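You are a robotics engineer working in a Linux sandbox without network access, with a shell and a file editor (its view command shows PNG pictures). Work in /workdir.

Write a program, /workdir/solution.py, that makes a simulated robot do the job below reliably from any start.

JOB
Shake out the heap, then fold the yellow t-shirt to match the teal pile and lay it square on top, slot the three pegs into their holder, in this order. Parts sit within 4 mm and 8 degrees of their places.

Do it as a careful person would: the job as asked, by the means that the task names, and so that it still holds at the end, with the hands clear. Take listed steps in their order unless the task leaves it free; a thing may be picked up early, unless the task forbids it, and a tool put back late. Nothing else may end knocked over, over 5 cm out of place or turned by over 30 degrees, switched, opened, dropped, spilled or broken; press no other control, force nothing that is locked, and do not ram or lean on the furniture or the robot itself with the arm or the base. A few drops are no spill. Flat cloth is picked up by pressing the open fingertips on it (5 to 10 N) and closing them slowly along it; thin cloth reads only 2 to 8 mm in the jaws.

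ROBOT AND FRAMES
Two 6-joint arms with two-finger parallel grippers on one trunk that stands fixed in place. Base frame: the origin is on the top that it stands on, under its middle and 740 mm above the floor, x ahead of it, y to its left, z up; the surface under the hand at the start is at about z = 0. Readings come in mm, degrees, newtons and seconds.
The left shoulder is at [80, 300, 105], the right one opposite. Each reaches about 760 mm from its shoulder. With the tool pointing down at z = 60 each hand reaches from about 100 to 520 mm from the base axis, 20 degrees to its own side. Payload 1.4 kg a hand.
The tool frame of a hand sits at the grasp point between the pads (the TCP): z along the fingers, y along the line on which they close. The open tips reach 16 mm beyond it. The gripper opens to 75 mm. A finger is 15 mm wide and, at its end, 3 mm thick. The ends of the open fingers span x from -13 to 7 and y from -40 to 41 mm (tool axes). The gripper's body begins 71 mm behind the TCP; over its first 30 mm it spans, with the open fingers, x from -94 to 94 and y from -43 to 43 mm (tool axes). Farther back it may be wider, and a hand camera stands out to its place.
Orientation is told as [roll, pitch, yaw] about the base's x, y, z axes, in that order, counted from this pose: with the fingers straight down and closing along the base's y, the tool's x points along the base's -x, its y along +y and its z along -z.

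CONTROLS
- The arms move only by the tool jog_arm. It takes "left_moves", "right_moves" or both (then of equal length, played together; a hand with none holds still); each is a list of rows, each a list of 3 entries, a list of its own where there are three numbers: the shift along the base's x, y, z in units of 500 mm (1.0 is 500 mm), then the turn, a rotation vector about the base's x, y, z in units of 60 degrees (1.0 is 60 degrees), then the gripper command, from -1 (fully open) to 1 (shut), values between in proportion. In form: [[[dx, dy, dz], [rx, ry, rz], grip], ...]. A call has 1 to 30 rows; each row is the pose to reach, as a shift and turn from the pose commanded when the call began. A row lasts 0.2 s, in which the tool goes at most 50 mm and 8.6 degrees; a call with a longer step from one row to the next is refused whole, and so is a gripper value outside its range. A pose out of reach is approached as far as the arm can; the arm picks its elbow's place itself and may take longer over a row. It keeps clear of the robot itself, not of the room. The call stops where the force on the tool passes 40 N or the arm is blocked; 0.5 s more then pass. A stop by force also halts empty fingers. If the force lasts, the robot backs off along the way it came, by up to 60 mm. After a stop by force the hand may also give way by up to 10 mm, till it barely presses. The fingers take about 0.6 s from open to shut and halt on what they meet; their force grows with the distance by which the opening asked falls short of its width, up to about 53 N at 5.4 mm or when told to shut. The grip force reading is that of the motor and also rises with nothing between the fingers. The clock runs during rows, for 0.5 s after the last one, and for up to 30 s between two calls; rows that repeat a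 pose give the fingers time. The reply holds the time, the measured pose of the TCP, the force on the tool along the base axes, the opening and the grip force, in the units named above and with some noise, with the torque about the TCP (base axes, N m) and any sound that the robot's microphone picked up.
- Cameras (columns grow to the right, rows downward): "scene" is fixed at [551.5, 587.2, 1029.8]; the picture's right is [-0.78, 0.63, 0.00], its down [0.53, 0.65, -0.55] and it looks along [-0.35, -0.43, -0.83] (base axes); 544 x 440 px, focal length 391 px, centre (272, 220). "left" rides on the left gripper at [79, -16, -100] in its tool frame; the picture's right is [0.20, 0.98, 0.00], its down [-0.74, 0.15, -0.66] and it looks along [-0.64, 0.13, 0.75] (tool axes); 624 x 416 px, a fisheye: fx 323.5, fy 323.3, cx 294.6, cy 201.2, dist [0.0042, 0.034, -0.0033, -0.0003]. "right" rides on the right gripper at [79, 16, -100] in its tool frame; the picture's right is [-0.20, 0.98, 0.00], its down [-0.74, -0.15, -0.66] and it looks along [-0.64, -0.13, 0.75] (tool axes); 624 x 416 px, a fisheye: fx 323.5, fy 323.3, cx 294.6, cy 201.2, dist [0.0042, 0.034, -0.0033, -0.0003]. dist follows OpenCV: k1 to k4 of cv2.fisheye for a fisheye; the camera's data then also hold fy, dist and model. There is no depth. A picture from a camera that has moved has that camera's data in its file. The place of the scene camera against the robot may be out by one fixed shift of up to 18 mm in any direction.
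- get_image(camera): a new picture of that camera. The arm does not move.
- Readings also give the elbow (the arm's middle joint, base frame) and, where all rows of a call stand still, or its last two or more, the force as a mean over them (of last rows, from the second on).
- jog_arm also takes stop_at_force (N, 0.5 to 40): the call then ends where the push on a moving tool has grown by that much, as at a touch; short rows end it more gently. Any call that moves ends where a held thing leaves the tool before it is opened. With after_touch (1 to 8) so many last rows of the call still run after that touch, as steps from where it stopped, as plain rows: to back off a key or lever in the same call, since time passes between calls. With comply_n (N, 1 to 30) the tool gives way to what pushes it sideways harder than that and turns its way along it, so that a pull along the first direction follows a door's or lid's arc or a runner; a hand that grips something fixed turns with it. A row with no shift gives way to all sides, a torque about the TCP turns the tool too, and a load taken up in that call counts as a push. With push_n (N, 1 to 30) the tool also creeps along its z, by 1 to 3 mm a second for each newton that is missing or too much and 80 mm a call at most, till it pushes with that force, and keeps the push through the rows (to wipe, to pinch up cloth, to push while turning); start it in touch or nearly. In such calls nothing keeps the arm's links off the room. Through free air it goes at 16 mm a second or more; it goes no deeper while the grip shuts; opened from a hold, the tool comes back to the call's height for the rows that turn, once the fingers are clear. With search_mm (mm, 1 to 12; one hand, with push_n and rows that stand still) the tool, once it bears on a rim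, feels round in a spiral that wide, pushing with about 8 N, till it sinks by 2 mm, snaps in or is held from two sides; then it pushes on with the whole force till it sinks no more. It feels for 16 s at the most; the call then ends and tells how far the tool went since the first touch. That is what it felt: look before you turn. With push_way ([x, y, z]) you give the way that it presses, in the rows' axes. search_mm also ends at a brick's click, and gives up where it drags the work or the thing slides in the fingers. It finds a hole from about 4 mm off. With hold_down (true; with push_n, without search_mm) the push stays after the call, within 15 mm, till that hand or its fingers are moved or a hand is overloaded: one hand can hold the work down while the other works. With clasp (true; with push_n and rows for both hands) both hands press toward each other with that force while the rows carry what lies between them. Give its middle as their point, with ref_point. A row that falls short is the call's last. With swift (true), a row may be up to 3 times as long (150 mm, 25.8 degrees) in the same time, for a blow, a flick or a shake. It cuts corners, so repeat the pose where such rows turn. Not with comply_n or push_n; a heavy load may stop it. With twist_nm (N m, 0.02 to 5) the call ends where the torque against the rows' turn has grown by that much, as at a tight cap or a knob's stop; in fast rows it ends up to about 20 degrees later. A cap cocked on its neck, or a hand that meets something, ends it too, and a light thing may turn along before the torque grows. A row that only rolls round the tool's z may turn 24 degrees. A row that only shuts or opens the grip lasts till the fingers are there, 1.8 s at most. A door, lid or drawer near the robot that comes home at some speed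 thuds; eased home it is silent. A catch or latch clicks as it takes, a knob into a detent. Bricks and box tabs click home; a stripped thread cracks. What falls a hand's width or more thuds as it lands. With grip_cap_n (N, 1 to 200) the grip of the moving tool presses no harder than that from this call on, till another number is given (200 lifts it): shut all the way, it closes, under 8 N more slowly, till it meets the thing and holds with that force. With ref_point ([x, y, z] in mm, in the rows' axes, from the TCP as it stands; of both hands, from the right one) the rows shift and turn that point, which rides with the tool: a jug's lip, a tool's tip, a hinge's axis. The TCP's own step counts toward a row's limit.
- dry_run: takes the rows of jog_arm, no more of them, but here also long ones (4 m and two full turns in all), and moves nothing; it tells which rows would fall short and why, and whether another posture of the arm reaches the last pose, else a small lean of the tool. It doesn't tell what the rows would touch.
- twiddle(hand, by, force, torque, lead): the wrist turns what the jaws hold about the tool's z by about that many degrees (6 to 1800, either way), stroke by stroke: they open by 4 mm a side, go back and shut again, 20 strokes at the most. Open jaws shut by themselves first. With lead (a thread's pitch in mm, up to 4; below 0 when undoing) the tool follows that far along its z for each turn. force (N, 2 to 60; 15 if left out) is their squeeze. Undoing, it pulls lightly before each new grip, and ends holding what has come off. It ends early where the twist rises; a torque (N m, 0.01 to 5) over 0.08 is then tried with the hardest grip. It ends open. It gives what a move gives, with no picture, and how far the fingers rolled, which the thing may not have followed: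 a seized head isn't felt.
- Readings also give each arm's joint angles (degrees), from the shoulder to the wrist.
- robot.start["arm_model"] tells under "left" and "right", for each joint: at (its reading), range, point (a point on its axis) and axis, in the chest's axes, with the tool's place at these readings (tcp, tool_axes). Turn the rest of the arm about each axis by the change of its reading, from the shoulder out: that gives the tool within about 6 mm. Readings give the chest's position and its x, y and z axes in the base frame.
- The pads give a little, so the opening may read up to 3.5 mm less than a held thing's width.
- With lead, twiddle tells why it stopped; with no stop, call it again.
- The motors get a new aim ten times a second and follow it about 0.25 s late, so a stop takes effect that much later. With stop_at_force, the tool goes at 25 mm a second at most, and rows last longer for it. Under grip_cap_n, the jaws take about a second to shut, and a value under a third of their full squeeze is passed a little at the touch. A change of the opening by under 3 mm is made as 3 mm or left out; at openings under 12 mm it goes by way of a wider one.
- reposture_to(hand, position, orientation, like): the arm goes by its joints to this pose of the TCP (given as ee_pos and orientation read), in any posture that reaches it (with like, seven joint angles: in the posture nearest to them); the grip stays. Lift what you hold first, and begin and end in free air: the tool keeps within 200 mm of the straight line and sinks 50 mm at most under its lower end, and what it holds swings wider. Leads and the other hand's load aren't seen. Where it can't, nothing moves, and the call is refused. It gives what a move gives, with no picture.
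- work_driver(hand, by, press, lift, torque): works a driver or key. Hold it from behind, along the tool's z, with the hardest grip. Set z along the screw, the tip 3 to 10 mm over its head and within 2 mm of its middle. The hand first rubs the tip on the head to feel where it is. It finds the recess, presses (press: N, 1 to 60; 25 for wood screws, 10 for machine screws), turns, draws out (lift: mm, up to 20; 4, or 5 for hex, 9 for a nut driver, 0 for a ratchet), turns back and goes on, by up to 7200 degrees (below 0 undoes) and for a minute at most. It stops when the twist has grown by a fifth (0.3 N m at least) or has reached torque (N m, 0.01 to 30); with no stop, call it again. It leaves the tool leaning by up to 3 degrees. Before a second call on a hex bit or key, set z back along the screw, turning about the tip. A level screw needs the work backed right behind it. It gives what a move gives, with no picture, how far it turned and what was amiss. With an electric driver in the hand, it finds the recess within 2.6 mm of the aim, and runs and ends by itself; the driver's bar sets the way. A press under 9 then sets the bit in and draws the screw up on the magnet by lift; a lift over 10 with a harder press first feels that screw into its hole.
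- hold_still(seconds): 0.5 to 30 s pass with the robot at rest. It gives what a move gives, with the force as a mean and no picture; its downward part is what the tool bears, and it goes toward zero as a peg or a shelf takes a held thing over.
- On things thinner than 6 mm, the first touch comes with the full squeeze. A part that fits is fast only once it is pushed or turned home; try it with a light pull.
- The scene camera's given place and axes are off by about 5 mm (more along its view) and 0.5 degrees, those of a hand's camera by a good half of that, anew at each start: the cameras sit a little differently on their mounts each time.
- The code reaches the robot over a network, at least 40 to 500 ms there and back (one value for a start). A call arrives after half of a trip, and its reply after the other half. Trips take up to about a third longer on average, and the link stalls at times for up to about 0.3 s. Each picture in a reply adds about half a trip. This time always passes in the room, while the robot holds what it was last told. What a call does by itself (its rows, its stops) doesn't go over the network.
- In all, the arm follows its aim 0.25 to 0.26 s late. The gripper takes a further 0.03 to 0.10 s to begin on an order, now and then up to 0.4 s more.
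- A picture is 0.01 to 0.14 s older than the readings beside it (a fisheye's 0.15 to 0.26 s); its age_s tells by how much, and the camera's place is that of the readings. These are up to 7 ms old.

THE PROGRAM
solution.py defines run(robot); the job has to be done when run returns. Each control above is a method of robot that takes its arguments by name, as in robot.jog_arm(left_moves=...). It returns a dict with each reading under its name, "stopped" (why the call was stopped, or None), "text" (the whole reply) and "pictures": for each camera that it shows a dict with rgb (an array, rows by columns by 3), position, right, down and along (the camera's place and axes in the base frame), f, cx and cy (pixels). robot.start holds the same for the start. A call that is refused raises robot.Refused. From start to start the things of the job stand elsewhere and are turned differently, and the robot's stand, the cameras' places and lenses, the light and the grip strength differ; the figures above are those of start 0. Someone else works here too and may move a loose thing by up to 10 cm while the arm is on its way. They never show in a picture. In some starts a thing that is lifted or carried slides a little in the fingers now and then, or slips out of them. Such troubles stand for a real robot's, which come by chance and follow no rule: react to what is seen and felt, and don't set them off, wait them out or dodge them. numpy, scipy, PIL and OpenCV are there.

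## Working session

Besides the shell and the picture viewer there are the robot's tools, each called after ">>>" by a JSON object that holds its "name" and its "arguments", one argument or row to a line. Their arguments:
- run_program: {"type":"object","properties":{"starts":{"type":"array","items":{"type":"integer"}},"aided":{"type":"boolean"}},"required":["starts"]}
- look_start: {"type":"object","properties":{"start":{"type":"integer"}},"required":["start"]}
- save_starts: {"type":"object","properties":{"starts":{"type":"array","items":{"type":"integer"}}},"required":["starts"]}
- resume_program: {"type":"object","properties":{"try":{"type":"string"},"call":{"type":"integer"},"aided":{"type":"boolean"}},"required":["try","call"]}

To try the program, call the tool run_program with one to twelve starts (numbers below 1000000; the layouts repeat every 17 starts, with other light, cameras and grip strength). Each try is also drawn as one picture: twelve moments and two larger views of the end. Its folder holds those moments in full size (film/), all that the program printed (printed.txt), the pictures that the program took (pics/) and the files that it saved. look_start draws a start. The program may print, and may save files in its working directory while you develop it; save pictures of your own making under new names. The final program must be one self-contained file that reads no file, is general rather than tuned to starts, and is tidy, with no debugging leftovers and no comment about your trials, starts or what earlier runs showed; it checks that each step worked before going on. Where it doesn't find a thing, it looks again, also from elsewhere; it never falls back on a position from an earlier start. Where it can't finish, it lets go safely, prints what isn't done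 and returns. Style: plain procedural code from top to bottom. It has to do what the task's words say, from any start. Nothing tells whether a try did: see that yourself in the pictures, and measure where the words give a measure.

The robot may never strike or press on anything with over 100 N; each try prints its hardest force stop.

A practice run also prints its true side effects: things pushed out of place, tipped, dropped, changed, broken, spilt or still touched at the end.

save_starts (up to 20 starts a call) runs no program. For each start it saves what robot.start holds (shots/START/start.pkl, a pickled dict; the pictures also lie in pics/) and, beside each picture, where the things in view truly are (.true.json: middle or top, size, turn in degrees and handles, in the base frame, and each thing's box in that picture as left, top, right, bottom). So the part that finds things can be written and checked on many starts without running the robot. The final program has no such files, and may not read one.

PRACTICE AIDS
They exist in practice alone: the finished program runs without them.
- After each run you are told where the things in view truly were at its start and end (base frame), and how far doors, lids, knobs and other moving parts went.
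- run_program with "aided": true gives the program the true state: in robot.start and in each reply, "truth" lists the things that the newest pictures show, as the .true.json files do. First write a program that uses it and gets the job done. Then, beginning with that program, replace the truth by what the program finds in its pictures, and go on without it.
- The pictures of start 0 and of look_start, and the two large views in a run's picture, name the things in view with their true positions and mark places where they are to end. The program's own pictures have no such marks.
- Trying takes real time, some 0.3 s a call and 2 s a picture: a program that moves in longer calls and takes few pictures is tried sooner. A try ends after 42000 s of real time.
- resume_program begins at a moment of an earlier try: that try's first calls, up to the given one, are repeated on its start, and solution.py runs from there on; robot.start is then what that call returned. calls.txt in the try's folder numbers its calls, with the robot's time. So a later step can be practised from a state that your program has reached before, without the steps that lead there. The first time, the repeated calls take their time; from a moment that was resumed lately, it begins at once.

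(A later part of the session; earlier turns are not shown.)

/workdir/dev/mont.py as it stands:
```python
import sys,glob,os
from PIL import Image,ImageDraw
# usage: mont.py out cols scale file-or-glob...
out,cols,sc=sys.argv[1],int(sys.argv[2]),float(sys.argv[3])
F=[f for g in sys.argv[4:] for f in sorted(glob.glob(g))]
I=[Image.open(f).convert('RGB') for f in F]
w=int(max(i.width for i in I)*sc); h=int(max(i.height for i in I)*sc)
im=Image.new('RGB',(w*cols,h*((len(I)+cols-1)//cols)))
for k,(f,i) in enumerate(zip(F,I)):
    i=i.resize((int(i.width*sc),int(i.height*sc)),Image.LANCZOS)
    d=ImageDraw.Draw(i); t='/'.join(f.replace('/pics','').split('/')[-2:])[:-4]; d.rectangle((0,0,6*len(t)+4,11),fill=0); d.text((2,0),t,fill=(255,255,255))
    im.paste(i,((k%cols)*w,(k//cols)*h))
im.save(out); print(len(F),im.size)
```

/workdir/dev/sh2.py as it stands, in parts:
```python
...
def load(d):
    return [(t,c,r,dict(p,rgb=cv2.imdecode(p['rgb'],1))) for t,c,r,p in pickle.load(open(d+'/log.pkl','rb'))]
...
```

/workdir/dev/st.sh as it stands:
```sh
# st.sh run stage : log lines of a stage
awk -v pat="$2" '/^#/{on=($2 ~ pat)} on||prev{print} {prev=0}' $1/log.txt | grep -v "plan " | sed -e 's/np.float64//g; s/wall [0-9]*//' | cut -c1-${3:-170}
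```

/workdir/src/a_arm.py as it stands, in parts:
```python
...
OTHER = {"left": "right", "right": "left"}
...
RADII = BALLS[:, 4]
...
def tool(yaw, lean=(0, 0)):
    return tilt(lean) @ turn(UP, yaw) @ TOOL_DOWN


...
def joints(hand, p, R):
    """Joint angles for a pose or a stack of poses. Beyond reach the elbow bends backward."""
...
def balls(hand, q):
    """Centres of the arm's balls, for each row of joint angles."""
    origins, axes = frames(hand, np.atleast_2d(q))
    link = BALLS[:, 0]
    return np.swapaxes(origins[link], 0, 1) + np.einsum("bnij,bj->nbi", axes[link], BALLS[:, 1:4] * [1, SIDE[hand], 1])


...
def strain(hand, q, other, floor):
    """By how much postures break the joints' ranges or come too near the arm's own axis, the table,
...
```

```bash
cd /workdir; grep -B12 -A2 " t 6[789]\.\| t 7[0-3]\." /tmp/log3.txt | grep -v TRUTH | cut -c1-230 | sed 's/  */ /g' | tail -32; echo; grep -A6 "plan stack.take" /tmp/log3.txt | cut -c1-230 | sed 's/  */ /g' | head -20;  grep -E "plan stack" /tmp/log5.txt | cut -c1-260 | sed 's/plan stack//; s/  */ /g' | awk 'NR%3==1'
```

```text
 hem [308. 20.] 92.0 90.2 fit 1.05 width 334.0 length 439.0
 line [307. 20.] 90.4 width 332.0 length 437.0 filled 1.0
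 fly [-40, -28, -28, -20, -20]
#40 shake_out.front_is_up.look_down t 63.1 wall 5 ['']
 left [308.6 379.9 117.1] err [-0. -0. -0.] [-7.31, 31.77, 94.68] F [-0.8, 0.8, 0.0] w 75.0
#41 shake_out.front_is_up.look_down t 64.0 wall 5 ['']
 left [308.6 379.9 117.1] err [0. 0. 0.] [-7.31, 31.77, 94.68] F [-0.8, 0.8, 0.0] w 75.0
 neckline 0.0 flat True
 plan shake_out.lay_in_lane.take_hem 0.78 l p[169 20 3] q[-53 12 119 50 -13 -85] x[-0.8 -0.5 0.2] z[-0.2 -0.1 -1. ] s0 ex0 r p[457 21 3] q[36 50 58 56 6 12] x[-0.9 -0.4 -0.3] z[ 0.2 0.2 -1. ] s0 ex0
 fly [-40, -28, -28, -20, -20]
#43 shake_out.lay_in_lane.take_hem t 67.1 wall 6 ['']
 left [184.7 31.7 58.8] err [ 0. 0. -0.] [0.21, 13.43, 31.85] F [-0.8, 0.8, 0.0] w 39.00024380548853
 right [460.8 22.1 62.2] err [-0. 0. 0.] [8.98, -15.47, 23.94] F [-0.3, -1.1, -0.2] w 39.44929262534077
 refine left [163. 20.] guess [6. 0.] shift [11. 2.] agreed 0.98
 snap 0
 refine right [451. 20.] guess [6. 2.] shift [-4. 2.] agreed 0.98
 snap 0
 plan shake_out.lay_in_lane.take_hem 0.93 l p[174 22 3] q[-53 22 108 60 -13 -66] x[-0.9 -0.2 0.3] z[-0.3 -0. -1. ] s0 ex0 r p[447 21 3] q[29 57 50 69 20 68] x[-0.8 0.6 0.3] z[-0.1 0.3 -0.9] s0 ex0
#46 shake_out.lay_in_lane.take_hem t 70.6 wall 6 ['']
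 left [178.6 28.5 8.4] err [ 0. -0. -0.] [3.12, 15.94, 14.47] F [-0.8, 0.8, 0.0] w 39.00024380548853
 right [434.4 31.5 11.3] err [-0. -0. 0.] [11.55, 16.39, -36.83] F [-0.3, -1.1, -0.2] w 39.44929262534077
#47 shake_out.lay_in_lane.take_hem t 73.3 wall 6 ['']
 left [174. 47.5 7.4] err [-0. -0. 0.] [3.12, 15.94, 14.47] F [-0.8, 0.8, 0.0] w 3.9
 right [447. 46.4 7.5] err [ 0. 0. -0.] [11.55, 16.39, -36.83] F [-0.3, -1.1, -0.2] w 3.9

 plan stack.take.pinch 0.00 l p[388 89 3] q[-22 30 94 48 -18 -23] x[-1. 0. -0.] z[-0. -0.3 -0.9] s0 ex0 r p[364 -66 3] q[ 33 11 122 28 -3 98] x[-0.4 0.9 0. ] z[ 0.3 0.1 -0.9] s0 ex0
 fly [-40, -28, -28, -20, -20]
#97 stack.take.pinch t 164.7 wall 13 ['']
 left [387.5 89.9 63. ] err [ 0. 0. -0.] [-20.0, 0.0, -0.0] F [-0.8, 0.8, 0.0] w 46.82382198893389
 right [364. -65.2 63.7] err [-0. 0. -0.] [20.0, 0.0, -65.0] F [-0.3, -1.1, -0.2] w 51.080533078836964
 refine left [380. 90.] guess [ 8. -2.] shift [10. -4.] agreed 0.98
 snap -4
--
 plan stack.take.pinch 0.00 l p[390 90 3] q[-22 30 94 49 -19 -23] x[-1. 0. -0.] z[-0. -0.3 -0.9] s0 ex0 r p[367 -70 3] q[ 32 11 122 28 -2 97] x[-0.4 0.9 0. ] z[ 0.3 0.1 -0.9] s0 ex0
#100 stack.take.pinch t 166.8 wall 13 ['']
 left [390. 82. 11.] err [ 0. -0. -0.] [-20.0, -0.0, -0.0] F [-0.8, 0.8, 0.0] w 46.82382198893389
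 right [376. -65.8 11.7] err [-0. 0. -0.] [20.0, 0.0, -65.0] F [-0.3, -1.1, -0.2] w 51.080533078836964
#101 stack.take.pinch t 169.5 wall 13 ['']
 left [390. 60. 3.] err [ 0. 0. -0.] [-20.0, 0.0, 0.0] F [-0.8, 0.8, 0.0] w 3.9
 right [397.7 -55.7 3. ] err [-0. -0. -0.] [20.0, 0.0, -65.0] F [-0.3, -1.1, -0.2] w 3.9
 .take.pinch 0.02 l p[373 97 3] q[-35 8 124 29 -8 104] x[ 0.8 0.6 -0. ] z[ 0.2 -0.3 -0.9] s0 ex0 r p[368 -73 3] q[ 24 13 122 25 14 88] x[-0.5 0.8 0.2] z[ 0.2 0.4 -0.9] s0 ex0
 .carry.planned 0.01 l p[418 68 115] q[-22 15 92 54 -39 88] x[ 0.4 0.7 -0.6] z[ 0. -0.7 -0.7] s0 ex1 r p[417 -54 115] q[ 22 18 89 58 19 102] x[-0.2 0.9 0.4] z[ 0.1 0.4 -0.9] s0 ex1
 .carry.planned 0.01 l p[422 44 231] q[-22 19 64 69 -44 57] x[ 0. 0.6 -0.8] z[ 0.1 -0.8 -0.6] s0 ex1 r p[421 -78 230] q[ 18 18 64 83 21 111] x[-0. 0.9 0.4] z[ 0.1 0.4 -0.9] s0 ex0
 .carry.planned 0.03 l p[374 -97 264] q[-43 26 49 61 -33 33] x[ 0. 0.6 -0.8] z[ 0.1 -0.8 -0.6] s0 ex2 r p[ 373 -221 257] q[-7 -3 84 83 26 92] x[0. 0.9 0.4] z[ 0.3 0.4 -0.9] s0 ex1
 .carry.planned 0.21 l p[ 313 -271 270] q[-65 37 44 35 -8 15] x[ 0.1 0.5 -0.9] z[ 0.3 -0.9 -0.4] s0 ex13 r p[ 312 -399 257] q[-51 -11 92 83 36 55] x[0.1 0.9 0.3] z[ 0.6 0.2 -0.8] s0 ex8
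 .carry.planned 1.36 l p[ 164 -416 275] q[-75 57 30 3 -26 -9] x[-0.2 0. -1. ] z[-0.2 -1. -0. ] s3 ex38 r p[ 163 -547 257] q[-87 -14 89 78 25 19] x[ 0.2 0.9 -0.3] z[ 0.4 -0.4 -0.8] s0 ex46
 .carry.planned 0.72 l p[ 200 -416 241] q[-75 55 37 4 -13 -10] x[-0.2 0.1 -1. ] z[ 0. -1. -0.1] s1 ex35 r p[ 199 -547 223] q[-88 -1 91 83 39 27] x[0.3 0.9 0.2] z[ 0.6 -0.1 -0.8] s0 ex20
 .carry.planned 0.58 l p[ 289 -416 159] q[-66 67 34 -5 -20 -34] x[-0.6 0. -0.8] z[ 0.1 -1. -0.1] s2 ex38 r p[ 288 -547 141] q[-63 19 79 83 19 46] x[0.3 0.9 0.3] z[ 0.3 0.2 -0.9] s0 ex2
 .carry.planned 1.07 l p[ 362 -416 84] q[-61 83 28 -18 -14 -82] x[-1. -0.2 -0.1] z[ 0.3 -1. -0.1] s3 ex55 r p[ 361 -547 66] q[-44 36 67 83 -2 71] x[ 0.4 0.9 -0. ] z[-0.1 0. -1. ] s0 ex1
 .let_go.planned 0.01 r p[ 391 -561 71] q[-42 40 59 83 -2 73] x[ 0.4 0.9 -0. ] z[-0.1 -0. -1. ] s0 ex2
```

```bash
cd /workdir; cat > /tmp/dbg.py <<'E'
import numpy as np
ns={}; exec(open('/workdir/src/a_arm.py').read(),ns); globals().update(ns)
np.set_printoptions(linewidth=200,suppress=True)
R=tool(0,(0,6))
P={'left':np.array([169,20,3.]),'right':np.array([457,20,3.])}
q={h:joints(h,P[h],R)[None] for h in P}; B={h:balls(h,q[h]) for h in P}
for h in P:
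    print(h,q[h].round(),strain(h,q[h],B[OTHER[h]],0),strain(h,q[h],None,0))
d=np.linalg.norm(B['left'][0][:,None]-B['right'][0][None],axis=-1)-RADII[:,None]-RADII
i=np.unravel_index(d.argmin(),d.shape); print(d.min(),i,B['left'][0][i[0]],B['right'][0][i[1]])
E
python /tmp/dbg.py
```

```text
left [[-63.  19. 107.  59.   3. -64.]] [640.7470156] [0.]
right [[35. 76.  8. 93.  5. 35.]] [1057.70581716] [416.95880157]
-10.625962335463228 (np.int64(7), np.int64(1)) [244.00898028 -68.11205075 172.12182291] [ 280.30419802 -136.33205766  168.19377871]
```

```bash
cd /workdir; grep -E "^#" runs/015_start2/log.txt | awk '{print $1,$2,$4,$6}' | tail -62 | awk 'NR%6==1'; sh dev/st.sh runs/015_start2 slot_pegs 200 | sed 's/  */ /g' | head -70; ls runs/015_start2/*.jpg | tail -32 | head -14
```

```text
#31 slot_pegs.insert_peg.go 50.6 197
#42 slot_pegs.insert_peg.go 61.3 251
#51 slot_pegs.survey_pegs.look_down 73.3 295
#60 slot_pegs.insert_peg.go 85.1 344
#70 slot_pegs.pick_peg.go 97.2 398
#78 slot_pegs.survey_pegs.look_down 109.4 465
#86 slot_pegs.pick_peg.settle 119.5 511
#94 slot_pegs.survey_pegs.look_down 129.5 553
#103 slot_pegs.pick_peg.go 140.1 591
#114 slot_pegs.insert_peg.go 150.8 647
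#125 slot_pegs.insert_peg.go 161.8 697
#21 slot_pegs.survey_pegs.look_down t 37.3 
 right [ 493.8 -509.8 129. ] err [ 2. -0. -0.] [6.4, 25.8, -135.0] F [-3.9, 3.6, -1.5] w 75.0
#22 slot_pegs.survey_pegs.look_down t 38.3 
 right [ 493.8 -509.9 129.2] err [ 0. -0. 0.] [6.4, 25.8, -135.0] F [-3.4, 2.1, -2.0] w 75.0
 TRUTH #23 ('peg h', [494.0, -391.0, 8.0], 91.0, 0) ('red p', [494.0, -587.0, 17.0], 87.0, 0) ('red p', [497.0, -541.0, 17.0], 87.0, 0) ('red p', [499.0, -494.0, 17.0], 87.0, 0)
 holder [ 334.9 -395.7 -16.8] [-25.9 4.7 -4.7] misfit 0.445
 holder [ 330.8 -391. -25.7] [-2.8 17.8 77.1] misfit 0.464
 holder [ 501.9 -396.5 12.7] [ 0.8 0.3 -1. ] misfit 0.013
 red [ 643. -535. 0.] -5 50 44
 red [ 496. -549. 0.] -6 81 15
 red [ 501. -500. 0.] -5 80 13
 red [ 476. -596. 0.] -7 49 18
 red [ 615. -494. 0.] -60 17 16
 fly [-40, -28, -28, -20, -20]
#24 slot_pegs.pick_peg.fly t 41.8 
 right [ 491. -501.6 51.5] err [-1. -2. 2.] [0.2, -11.7, -6.5] F [0.0, -0.2, 0.6] w 40.0
 TRUTH #25 ('peg h', [494.0, -391.0, 8.0], 91.0, 0) ('red p', [494.0, -587.0, 17.0], 87.0, 0) ('red p', [497.0, -541.0, 17.0], 87.0, 0) ('red p', [499.0, -494.0, 17.0], 87.0, 0)
 red [ 489. -596. 0.] -8 87 25
 red [ 486. -547. 0.] -7 70 19
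 red [ 481. -499. 0.] -6 51 14
 peg [ 499.5 -500.3 8.1] [ 0. 0. -5.2] misfit 0.016 was [ 500.5 -500.3 8. ] [ 0. 0. -5.2]
#26 slot_pegs.pick_peg.go t 43.5 
 right [ 498.8 -499.8 11.9] err [-1. 1. -0.] [-0.5, -12.5, -5.7] F [5.1, -3.1, 6.2] w 39.9
#27 slot_pegs.pick_peg.go t 45.1 
 right [ 498.7 -499.8 11.9] err [-0. 0. -0.] [-0.5, -12.4, -5.7] F [2.6, -2.2, 3.3] w 40.0
#28 slot_pegs.pick_peg.settle t 46.1 
 right [ 500. -501. 18.3] err [ 1. -1. -1.] [-0.5, -12.5, -5.7] F [-6.5, 3.8, -1.2] w 40.0
 TRUTH #29 ('peg h', [494.0, -391.0, 8.0], 91.0, 0) ('red p', [494.0, -587.0, 17.0], 87.0, 0) ('red p', [497.0, -541.0, 17.0], 87.0, 0) ('red p', [499.0, -494.0, 17.0], 87.0, 0)
#30 slot_pegs.pick_peg.go t 48.6 
 right [ 500.2 -501. 18.8] err [0. 0. 0.] [-0.4, -12.4, -5.8] F [-3.9, 2.5, -0.2] w 12.1
 ground 11.9 delta 6.9
#31 slot_pegs.insert_peg.go t 50.6 
 right [ 501.5 -366.5 46.3] err [-1. 0. -2.] [1.1, -11.8, -1.2] F [-4.0, 0.5, -0.9] w 12.1
 TRUTH #32 ('peg h', [494.0, -391.0, 8.0], 91.0, 0) ('red p', [494.0, -587.0, 17.0], 87.0, 0) ('red p', [497.0, -541.0, 17.0], 87.0, 0) ('red p', [501.0, -364.0, 45.0], 92.0, 0)
 holder [ 490.2 -393.3 3.9] [ 1.2 -1. -2.1] misfit 0.04
 align [ 7.8 -3.8 26.8] [-0.1 1.6 1.1] misfit 0.25 grasp [ 4.6 -1.8 6.1]
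#33 slot_pegs.insert_peg.go t 52.1 
 right [ 493.1 -361.7 30.3] err [-1. 0. -0.] [1.1, -13.4, -2.0] F [5.0, -1.1, 0.3] w 12.1
 TRUTH #34 ('peg h', [494.0, -391.0, 8.0], 91.0, 0) ('red p', [494.0, -587.0, 17.0], 87.0, 0) ('red p', [497.0, -541.0, 17.0], 87.0, 0) ('red p', [492.0, -362.0, 28.0], 91.0, 1)
 holder [ 489.8 -391.9 4.4] [ 1.1 -1.2 -1.9] misfit 0.073
 align [-0.9 -1.2 10.4] [0. 0.2 0.2] misfit 0.088 grasp [ 5.1 -1.9 5.9]
#35 slot_pegs.insert_peg.go t 53.9 
 right [ 495.3 -360.7 31.5] err [ 1. -0. 1.] [1.1, -13.7, -2.2] F [-3.7, -0.2, -0.7] w 12.1
 TRUTH #36 ('peg h', [494.0, -391.0, 8.0], 91.0, 0) ('red p', [494.0, -587.0, 17.0], 87.0, 0) ('red p', [497.0, -541.0, 17.0], 87.0, 0) ('red p', [494.0, -361.0, 30.0], 91.0, 2)
 holder [ 489.6 -391.7 3.6] [ 1.2 -1.2 -1.9] misfit 0.071
 align [ 1.6 0.3 12.2] [-0.1 -0.1 -0. ] misfit 0.173 grasp [ 5. -1.5 6. ]
#37 slot_pegs.insert_peg.go t 55.5 
 right [ 494.1 -359.9 30.1] err [ 0. 1. -0.] [1.2, -13.5, -2.3] F [2.5, -1.3, 0.2] w 12.1
 TRUTH #38 ('peg h', [494.0, -391.0, 8.0], 91.0, 0) ('red p', [494.0, -587.0, 17.0], 87.0, 0) ('red p', [497.0, -541.0, 17.0], 87.0, 0) ('red p', [492.0, -360.0, 28.0], 91.0, 1)
 holder [ 489.8 -392.3 4.2] [ 1.2 -1.3 -2. ] misfit 0.078
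 align [-1. 1. 10.3] [-0. 0.1 -0.1] misfit 0.134 grasp [ 6.1 -2. 5.7]
#39 slot_pegs.insert_peg.go t 57.2 
 right [ 493.9 -360.8 29.8] err [-1. -0. -1.] [1.2, -13.4, -2.4] F [-0.9, 0.6, -0.9] w 12.1
#40 slot_pegs.insert_peg.go t 59.6 
 right [ 493.8 -361.4 26.6] err [-0. -1. -3.] [1.2, -13.5, -2.5] F [3.1, -0.2, 4.2] w 12.0
 TRUTH #41 ('peg h', [494.0, -391.0, 8.0], 91.0, 0) ('red p', [494.0, -587.0, 17.0], 87.0, 0) ('red p', [497.0, -541.0, 17.0], 87.0, 0) ('red p', [493.0, -360.0, 25.0], 91.0, 1)
 holder [ 489. -393.2 3.7] [ 1.2 -1.2 -2.1] misfit 0.094
 PUSHED sank 3.2 [0.6 0.3 7.3] [-0. 0.1 -0.1]
#42 slot_pegs.insert_peg.go t 61.3 
 right [ 495.3 -361.5 29.8] err [ 1. 0. -2.] [1.5, -13.9, -2.6] F [-0.3, -0.1, -0.3] w 12.0
 TRUTH #43 ('peg h', [494.0, -391.0, 8.0], 91.0, 0) ('red p', [494.0, -587.0, 17.0], 87.0, 0) ('red p', [497.0, -541.0, 17.0], 87.0, 0) ('red p', [494.0, -360.0, 28.0], 91.0, 2)
 holder [ 489.2 -393.8 4. ] [ 1.3 -1.2 -2.2] misfit 0.056
 align [ 1.7 0.8 10. ] [ 0.2 -0.3 -0.1] misfit 0.041 grasp [ 5.1 -2.4 5.9]
#44 slot_pegs.insert_peg.go t 62.9 
 right [ 494.7 -361.3 30.2] err [ 1. 1. -1.] [1.2, -13.7, -2.4] F [-0.2, -0.3, -0.6] w 12.0
 TRUTH #45 ('peg h', [494.0, -391.0, 8.0], 91.0, 0) ('red p', [494.0, -587.0, 17.0], 87.0, 0) ('red p', [497.0, -541.0, 17.0], 87.0, 0) ('red p', [494.0, -360.0, 28.0], 91.0, 1)
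 holder [ 489.5 -393.5 4.1] [ 1.2 -1.2 -2.1] misfit 0.071
 align [ 1.2 0.4 10.4] [-0. -0.1 -0. ] misfit 0.091 grasp [ 4.8 -2.5 6. ]
#46 slot_pegs.insert_peg.go t 65.9 
 right [ 493.6 -361.5 22.2] err [-1. -0. -8.] [1.2, -13.6, -2.4] F [2.9, -0.4, 0.9] w 12.0
runs/015_start2/v038_slot_pegs.insert_peg_right.jpg
runs/015_start2/v041_slot_pegs.insert_peg_right.jpg
runs/015_start2/v043_slot_pegs.insert_peg_right.jpg
runs/015_start2/v045_slot_pegs.insert_peg_right.jpg
runs/015_start2/v047_slot_pegs.insert_peg_right.jpg
runs/015_start2/v052_slot_pegs.survey_pegs.look_down_right.jpg
runs/015_start2/v054_slot_pegs.pick_peg_right.jpg
runs/015_start2/v058_slot_pegs.pick_peg_right.jpg
runs/015_start2/v061_slot_pegs.insert_peg_right.jpg
runs/015_start2/v063_slot_pegs.insert_peg_right.jpg
runs/015_start2/v067_slot_pegs.survey_pegs.look_down_right.jpg
runs/015_start2/v069_slot_pegs.pick_peg_right.jpg
runs/015_start2/v073_slot_pegs.pick_peg_right.jpg
runs/015_start2/v076_slot_pegs.insert_peg_right.jpg
```

```bash
cd /workdir; python dev/mont.py /tmp/a.jpg 3 0.8 runs/015_start2/v023* runs/015_start2/v025* runs/015_start2/v029* runs/015_start2/v034* runs/015_start2/v047* runs/015_start2/v052*; for d in runs/015_*; do echo $d $(grep -E "TRUTH.*red p" $d/log.txt | tail -1 | sed "s/'//g; s/\.0//g" | cut -c12-190); done
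```

```text
6 (1497, 664)
runs/015_start0 3 (peg h, [508, -254, 8], 88, 0) (red p, [509, -284, 17], 88, 0) (red p, [509, -254, 17], 88, 0) (red p, [510, -224, 17], 88, 0)
runs/015_start1 2 (peg h, [584, -152, 8], 83, 0) (red p, [501, -587, 17], 93, 0) (red p, [571, -218, 9], -96, 180) (red p, [579, -181, 17], 83, 0) (laund, [275, -409, 4], 89, 0)
runs/015_start12 9 (peg h, [517, -243, 8], 83, 0) (red p, [515, -274, 17], 83, 0) (red p, [519, -244, 17], 83, 0) (red p, [523, -214, 17], 83, 0)
runs/015_start13 2 (peg h, [510, -406, 8], 93, 0) (red p, [508, -377, 19], 93, 45) (red p, [510, -435, 17], 93, 0) (red p, [512, -406, 17], 93, 0) (laund, [242, -397, 4], 88, 0)
runs/015_start2 7 (peg h, [491, -408, 8], 103, 0) (red p, [486, -439, 23], 36, 90) (red p, [490, -409, 17], 103, 0) (red p, [484, -380, 17], 103, 0) (laund, [298, -492, 4], 99, 0)
runs/015_start3 6 (peg h, [508, -411, 8], 83, 0) (red p, [511, -380, 34], 83, 0) (red p, [510, -411, 17], 83, 0) (red p, [514, -381, 17], 83, 0) (laund, [251, -495, 4], 68, 0)
runs/015_start4 9 (peg h, [528, 10, 8], 90, 0) (red p, [499, -588, 17], 90, 0) (red p, [533, -51, 9], 91, 0) (red p, [529, 40, 17], 90, 0) (laund, [286, -242, 4], 93, 0)
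runs/015_start5 0 (peg h, [497, -405, 8], 94, 0) (red p, [505, -593, 17], 95, 0) (red p, [497, -404, 19], 94, 51) (red p, [493, -374, 17], 94, 0) (laund, [267, -492, 4], 84, 0)
runs/015_start6 (peg h, [497, -396, 8], 90, 0) (red p, [497, -587, 17], 90, 0) (red p, [496, -395, 17], 90, 0) (red p, [495, -365, 21], 90, 6) (laund, [294, -479, 4], 91, 0)
runs/015_start7 8 (peg h, [513, -425, 8], 99, 0) (red p, [502, -604, 17], 96, 0) (red p, [517, -454, 17], 99, 0) (red p, [509, -395, 17], 99, 0) (laund, [271, -282, 4], 105, 0)
runs/015_start8 0 (peg h, [497, -409, 8], 88, 0) (red p, [497, -587, 17], 90, 0) (red p, [497, -540, 17], 90, 0) (red p, [500, -378, 19], 88, 47) (laund, [275, -332, 4], 96, 0)
runs/015_start9 1 (peg h, [496, -408, 8], 94, 0) (red p, [499, -437, 19], 94, 56) (red p, [498, -407, 21], 94, 6) (red p, [496, -377, 21], 95, 6) (laund, [298, -200, 4], 84, 0)
```

View /tmp/a.jpg

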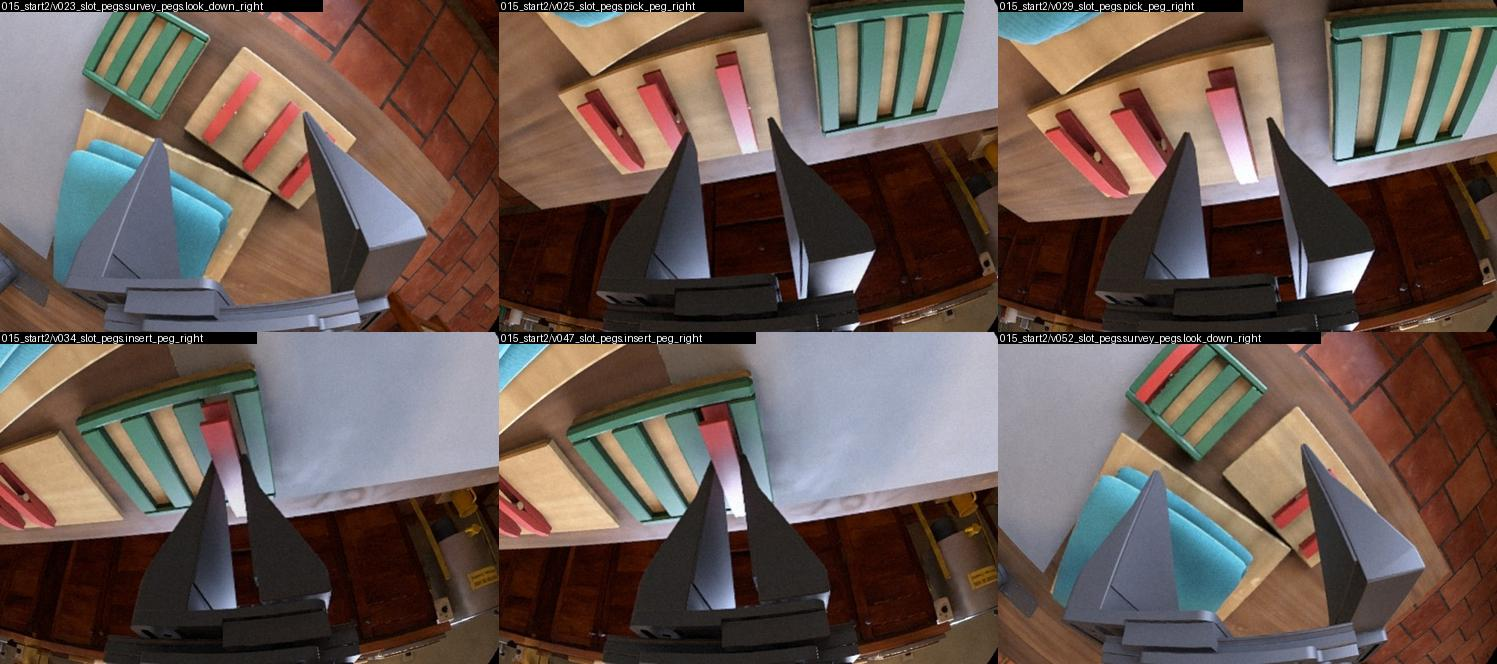

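```bash
cd /workdir; python - <<'E'
import sys; sys.path.insert(0,'dev')
from sh2 import *
import glob
exec(open('src/e_pegs.py').read(),ns)
for d in sorted(glob.glob('runs/016_*'))+sorted(glob.glob('runs/015_*')):
    L=load(d); out=[]
    for t,c,r,p in [e for e in L if e[1]=='scene'][:1]+[e for e in L if 'choose_lane' in e[0] or 'survey_pegs' in e[0]][:1]:
        T=r['truth']
        for name,z,half in(('teal',50,70),('holder',14,40)):
            x=[a for a in T if name in a['name']]
            if not x: out.append('   -   '); continue
            v=ns['top_view'](p,ns['grid'](np.array(x[0]['centre'][:2]),half,2),z).reshape(-1,3)
            v=v[v[:,1]-v[:,0]>12]
            if len(v)<20: out.append('   -   '); continue
            k=(v[:,2]-v[:,0])/(v[:,1]-v[:,0]); out.append('%s %s %s'%(name[0],np.percentile(k,[5,50,95]).round(2),np.median(v,0).astype(int)))
    print(d[5:],*out)
E
```

```text
016_start0 t [1.03 1.17 1.21] [ 88 149 159] h [-0.83  0.25  0.51] [ 96 132 105] t [1.21 1.27 1.42] [ 77 139 158] h [-0.38  0.56  0.65] [ 98 155 128]
016_start1 t [1.11 1.2  1.24] [109 176 189] h [-0.96  0.19  0.47] [111 150 124] t [1.07 1.12 1.18] [ 80 146 153] h [-0.45  0.39  0.48] [101 154 121]
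016_start12 t [0.94 1.06 1.09] [ 84 143 146] h [-1.13  0.28  0.48] [ 85 131  99] t [0.98 1.08 1.21] [ 81 139 145] h [-0.6   0.37  0.49] [110 157 124]
016_start13 t [1.01 1.07 1.09] [ 93 164 170] h [-0.95  0.28  0.43] [134 172 146] t [1.13 1.18 1.22] [ 99 178 192] h [-0.29  0.49  0.56] [114 177 144]
016_start15 t [0.89 1.04 1.08] [ 86 151 154] h [-1.39  0.26  0.45] [105 147 116] t [1.09 1.21 1.42] [ 78 148 162] h [-0.81  0.42  0.51] [109 164 131]
016_start16 t [1.1  1.14 1.19] [120 180 189] h [-1.04  0.16  0.39] [ 99 139 105] t [1.13 1.17 1.28] [102 185 198] h [-0.49  0.46  0.52] [114 170 137]
016_start2 t [0.85 1.03 1.07] [ 85 142 144] h [-0.42  0.38  0.54] [125 155 135] t [1.13 1.3  1.36] [ 65 123 140] h [-0.16  0.52  0.71] [ 91 140 114]
016_start3 t [0.8  0.93 0.98] [116 171 168] h [-1.61  0.13  0.41] [108 157 114] t [0.96 1.12 1.18] [ 69 127 133] h [-0.64  0.26  0.36] [ 95 140 105]
016_start4 t [1.1  1.21 1.23] [ 80 139 151] h [-0.36  0.48  0.57] [ 79 131 103] t [1.13 1.21 1.46] [ 68 132 145] h [-0.19  0.51  0.64] [ 90 144 115]
016_start5 t [1.05 1.19 1.23] [114 172 182] h [-0.71  0.21  0.43] [ 99 135 109] t [1.11 1.21 1.42] [ 91 163 177] h [-0.69  0.32  0.49] [121 171 134]
016_start6 t [1.13 1.17 1.19] [ 79 157 170] h [-1.47  0.44  0.65] [ 89 144 112] t [1.1  1.14 1.29] [106 202 216] h [-0.31  0.55  0.61] [122 195 161]
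016_start8 t [1.04 1.11 1.13] [129 219 230] h [-1.4   0.32  0.49] [156 212 174] t [1.21 1.24 1.53] [ 92 171 190] h [-0.27  0.58  0.65] [121 183 155]
015_start0 t [1.03 1.17 1.21] [ 88 149 159] h [-0.81  0.25  0.51] [ 96 132 105] t [1.13 1.22 1.36] [ 80 140 153] h [-0.17  0.55  0.61] [ 84 151 120]
015_start1 t [1.11 1.2  1.24] [109 176 189] h [-0.95  0.2   0.47] [111 150 124] t [0.85 1.02 1.27] [ 77 116 116] h [-0.38  0.39  0.43] [ 89 146 110]
015_start12 t [0.94 1.05 1.09] [ 84 143 146] h [-1.13  0.28  0.48] [ 85 131  99] t [0.97 1.04 1.18] [ 78 131 134] h [-0.47  0.33  0.51] [ 91 141 107]
015_start13 t [1.01 1.07 1.09] [ 93 165 170] h [-0.97  0.28  0.43] [134 172 146] t [1.1  1.2  1.25] [ 86 138 149] h [-0.28  0.47  0.59] [ 87 148 115]
015_start2 t [0.85 1.03 1.07] [ 85 142 144] h [-0.42  0.38  0.54] [125 155 135] t [1.13 1.27 1.63] [ 72 118 133] h [-0.11  0.48  0.74] [ 80 131 103]
015_start3 t [0.8  0.93 0.98] [116 171 168] h [-1.54  0.13  0.41] [108 157 114] t [0.34 0.98 1.17] [104 145 140] h [-0.73  0.28  0.38] [118 182 136]
015_start4 t [1.1  1.21 1.23] [ 80 139 151] h [-0.37  0.48  0.57] [ 79 131 103] t [1.07 1.15 1.17] [ 94 162 172] h [-0.28  0.49  0.7 ] [ 90 153 120]
015_start5 t [1.05 1.19 1.23] [114 172 182] h [-0.71  0.21  0.43] [ 99 135 109] t [0.76 1.05 1.29] [102 144 147] h [-0.45  0.35  0.55] [108 170 129]
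015_start6 t [1.13 1.17 1.19] [ 79 157 170] h [-1.49  0.44  0.65] [ 89 144 112] t [1.06 1.16 1.19] [ 90 169 183] h [-0.39  0.51  0.55] [ 96 169 132]
015_start7 t [1.02 1.12 1.16] [107 175 183] h [-1.23  0.2   0.47] [105 154 121] t [0.84 1.06 1.08] [110 166 169] h [-0.39  0.45  0.51] [101 167 130]
015_start8 t [1.04 1.11 1.13] [129 219 230] h [-1.38  0.32  0.49] [156 212 174] t [1.12 1.21 1.28] [ 89 146 159] h [-0.35  0.56  0.65] [110 178 147]
015_start9 t [0.93 1.03 1.07] [124 197 199] h [-0.93  0.29  0.52] [122 186 139] t [0.98 1.02 1.05] [109 168 169] h [-0.59  0.26  0.38] [108 160 123]
```

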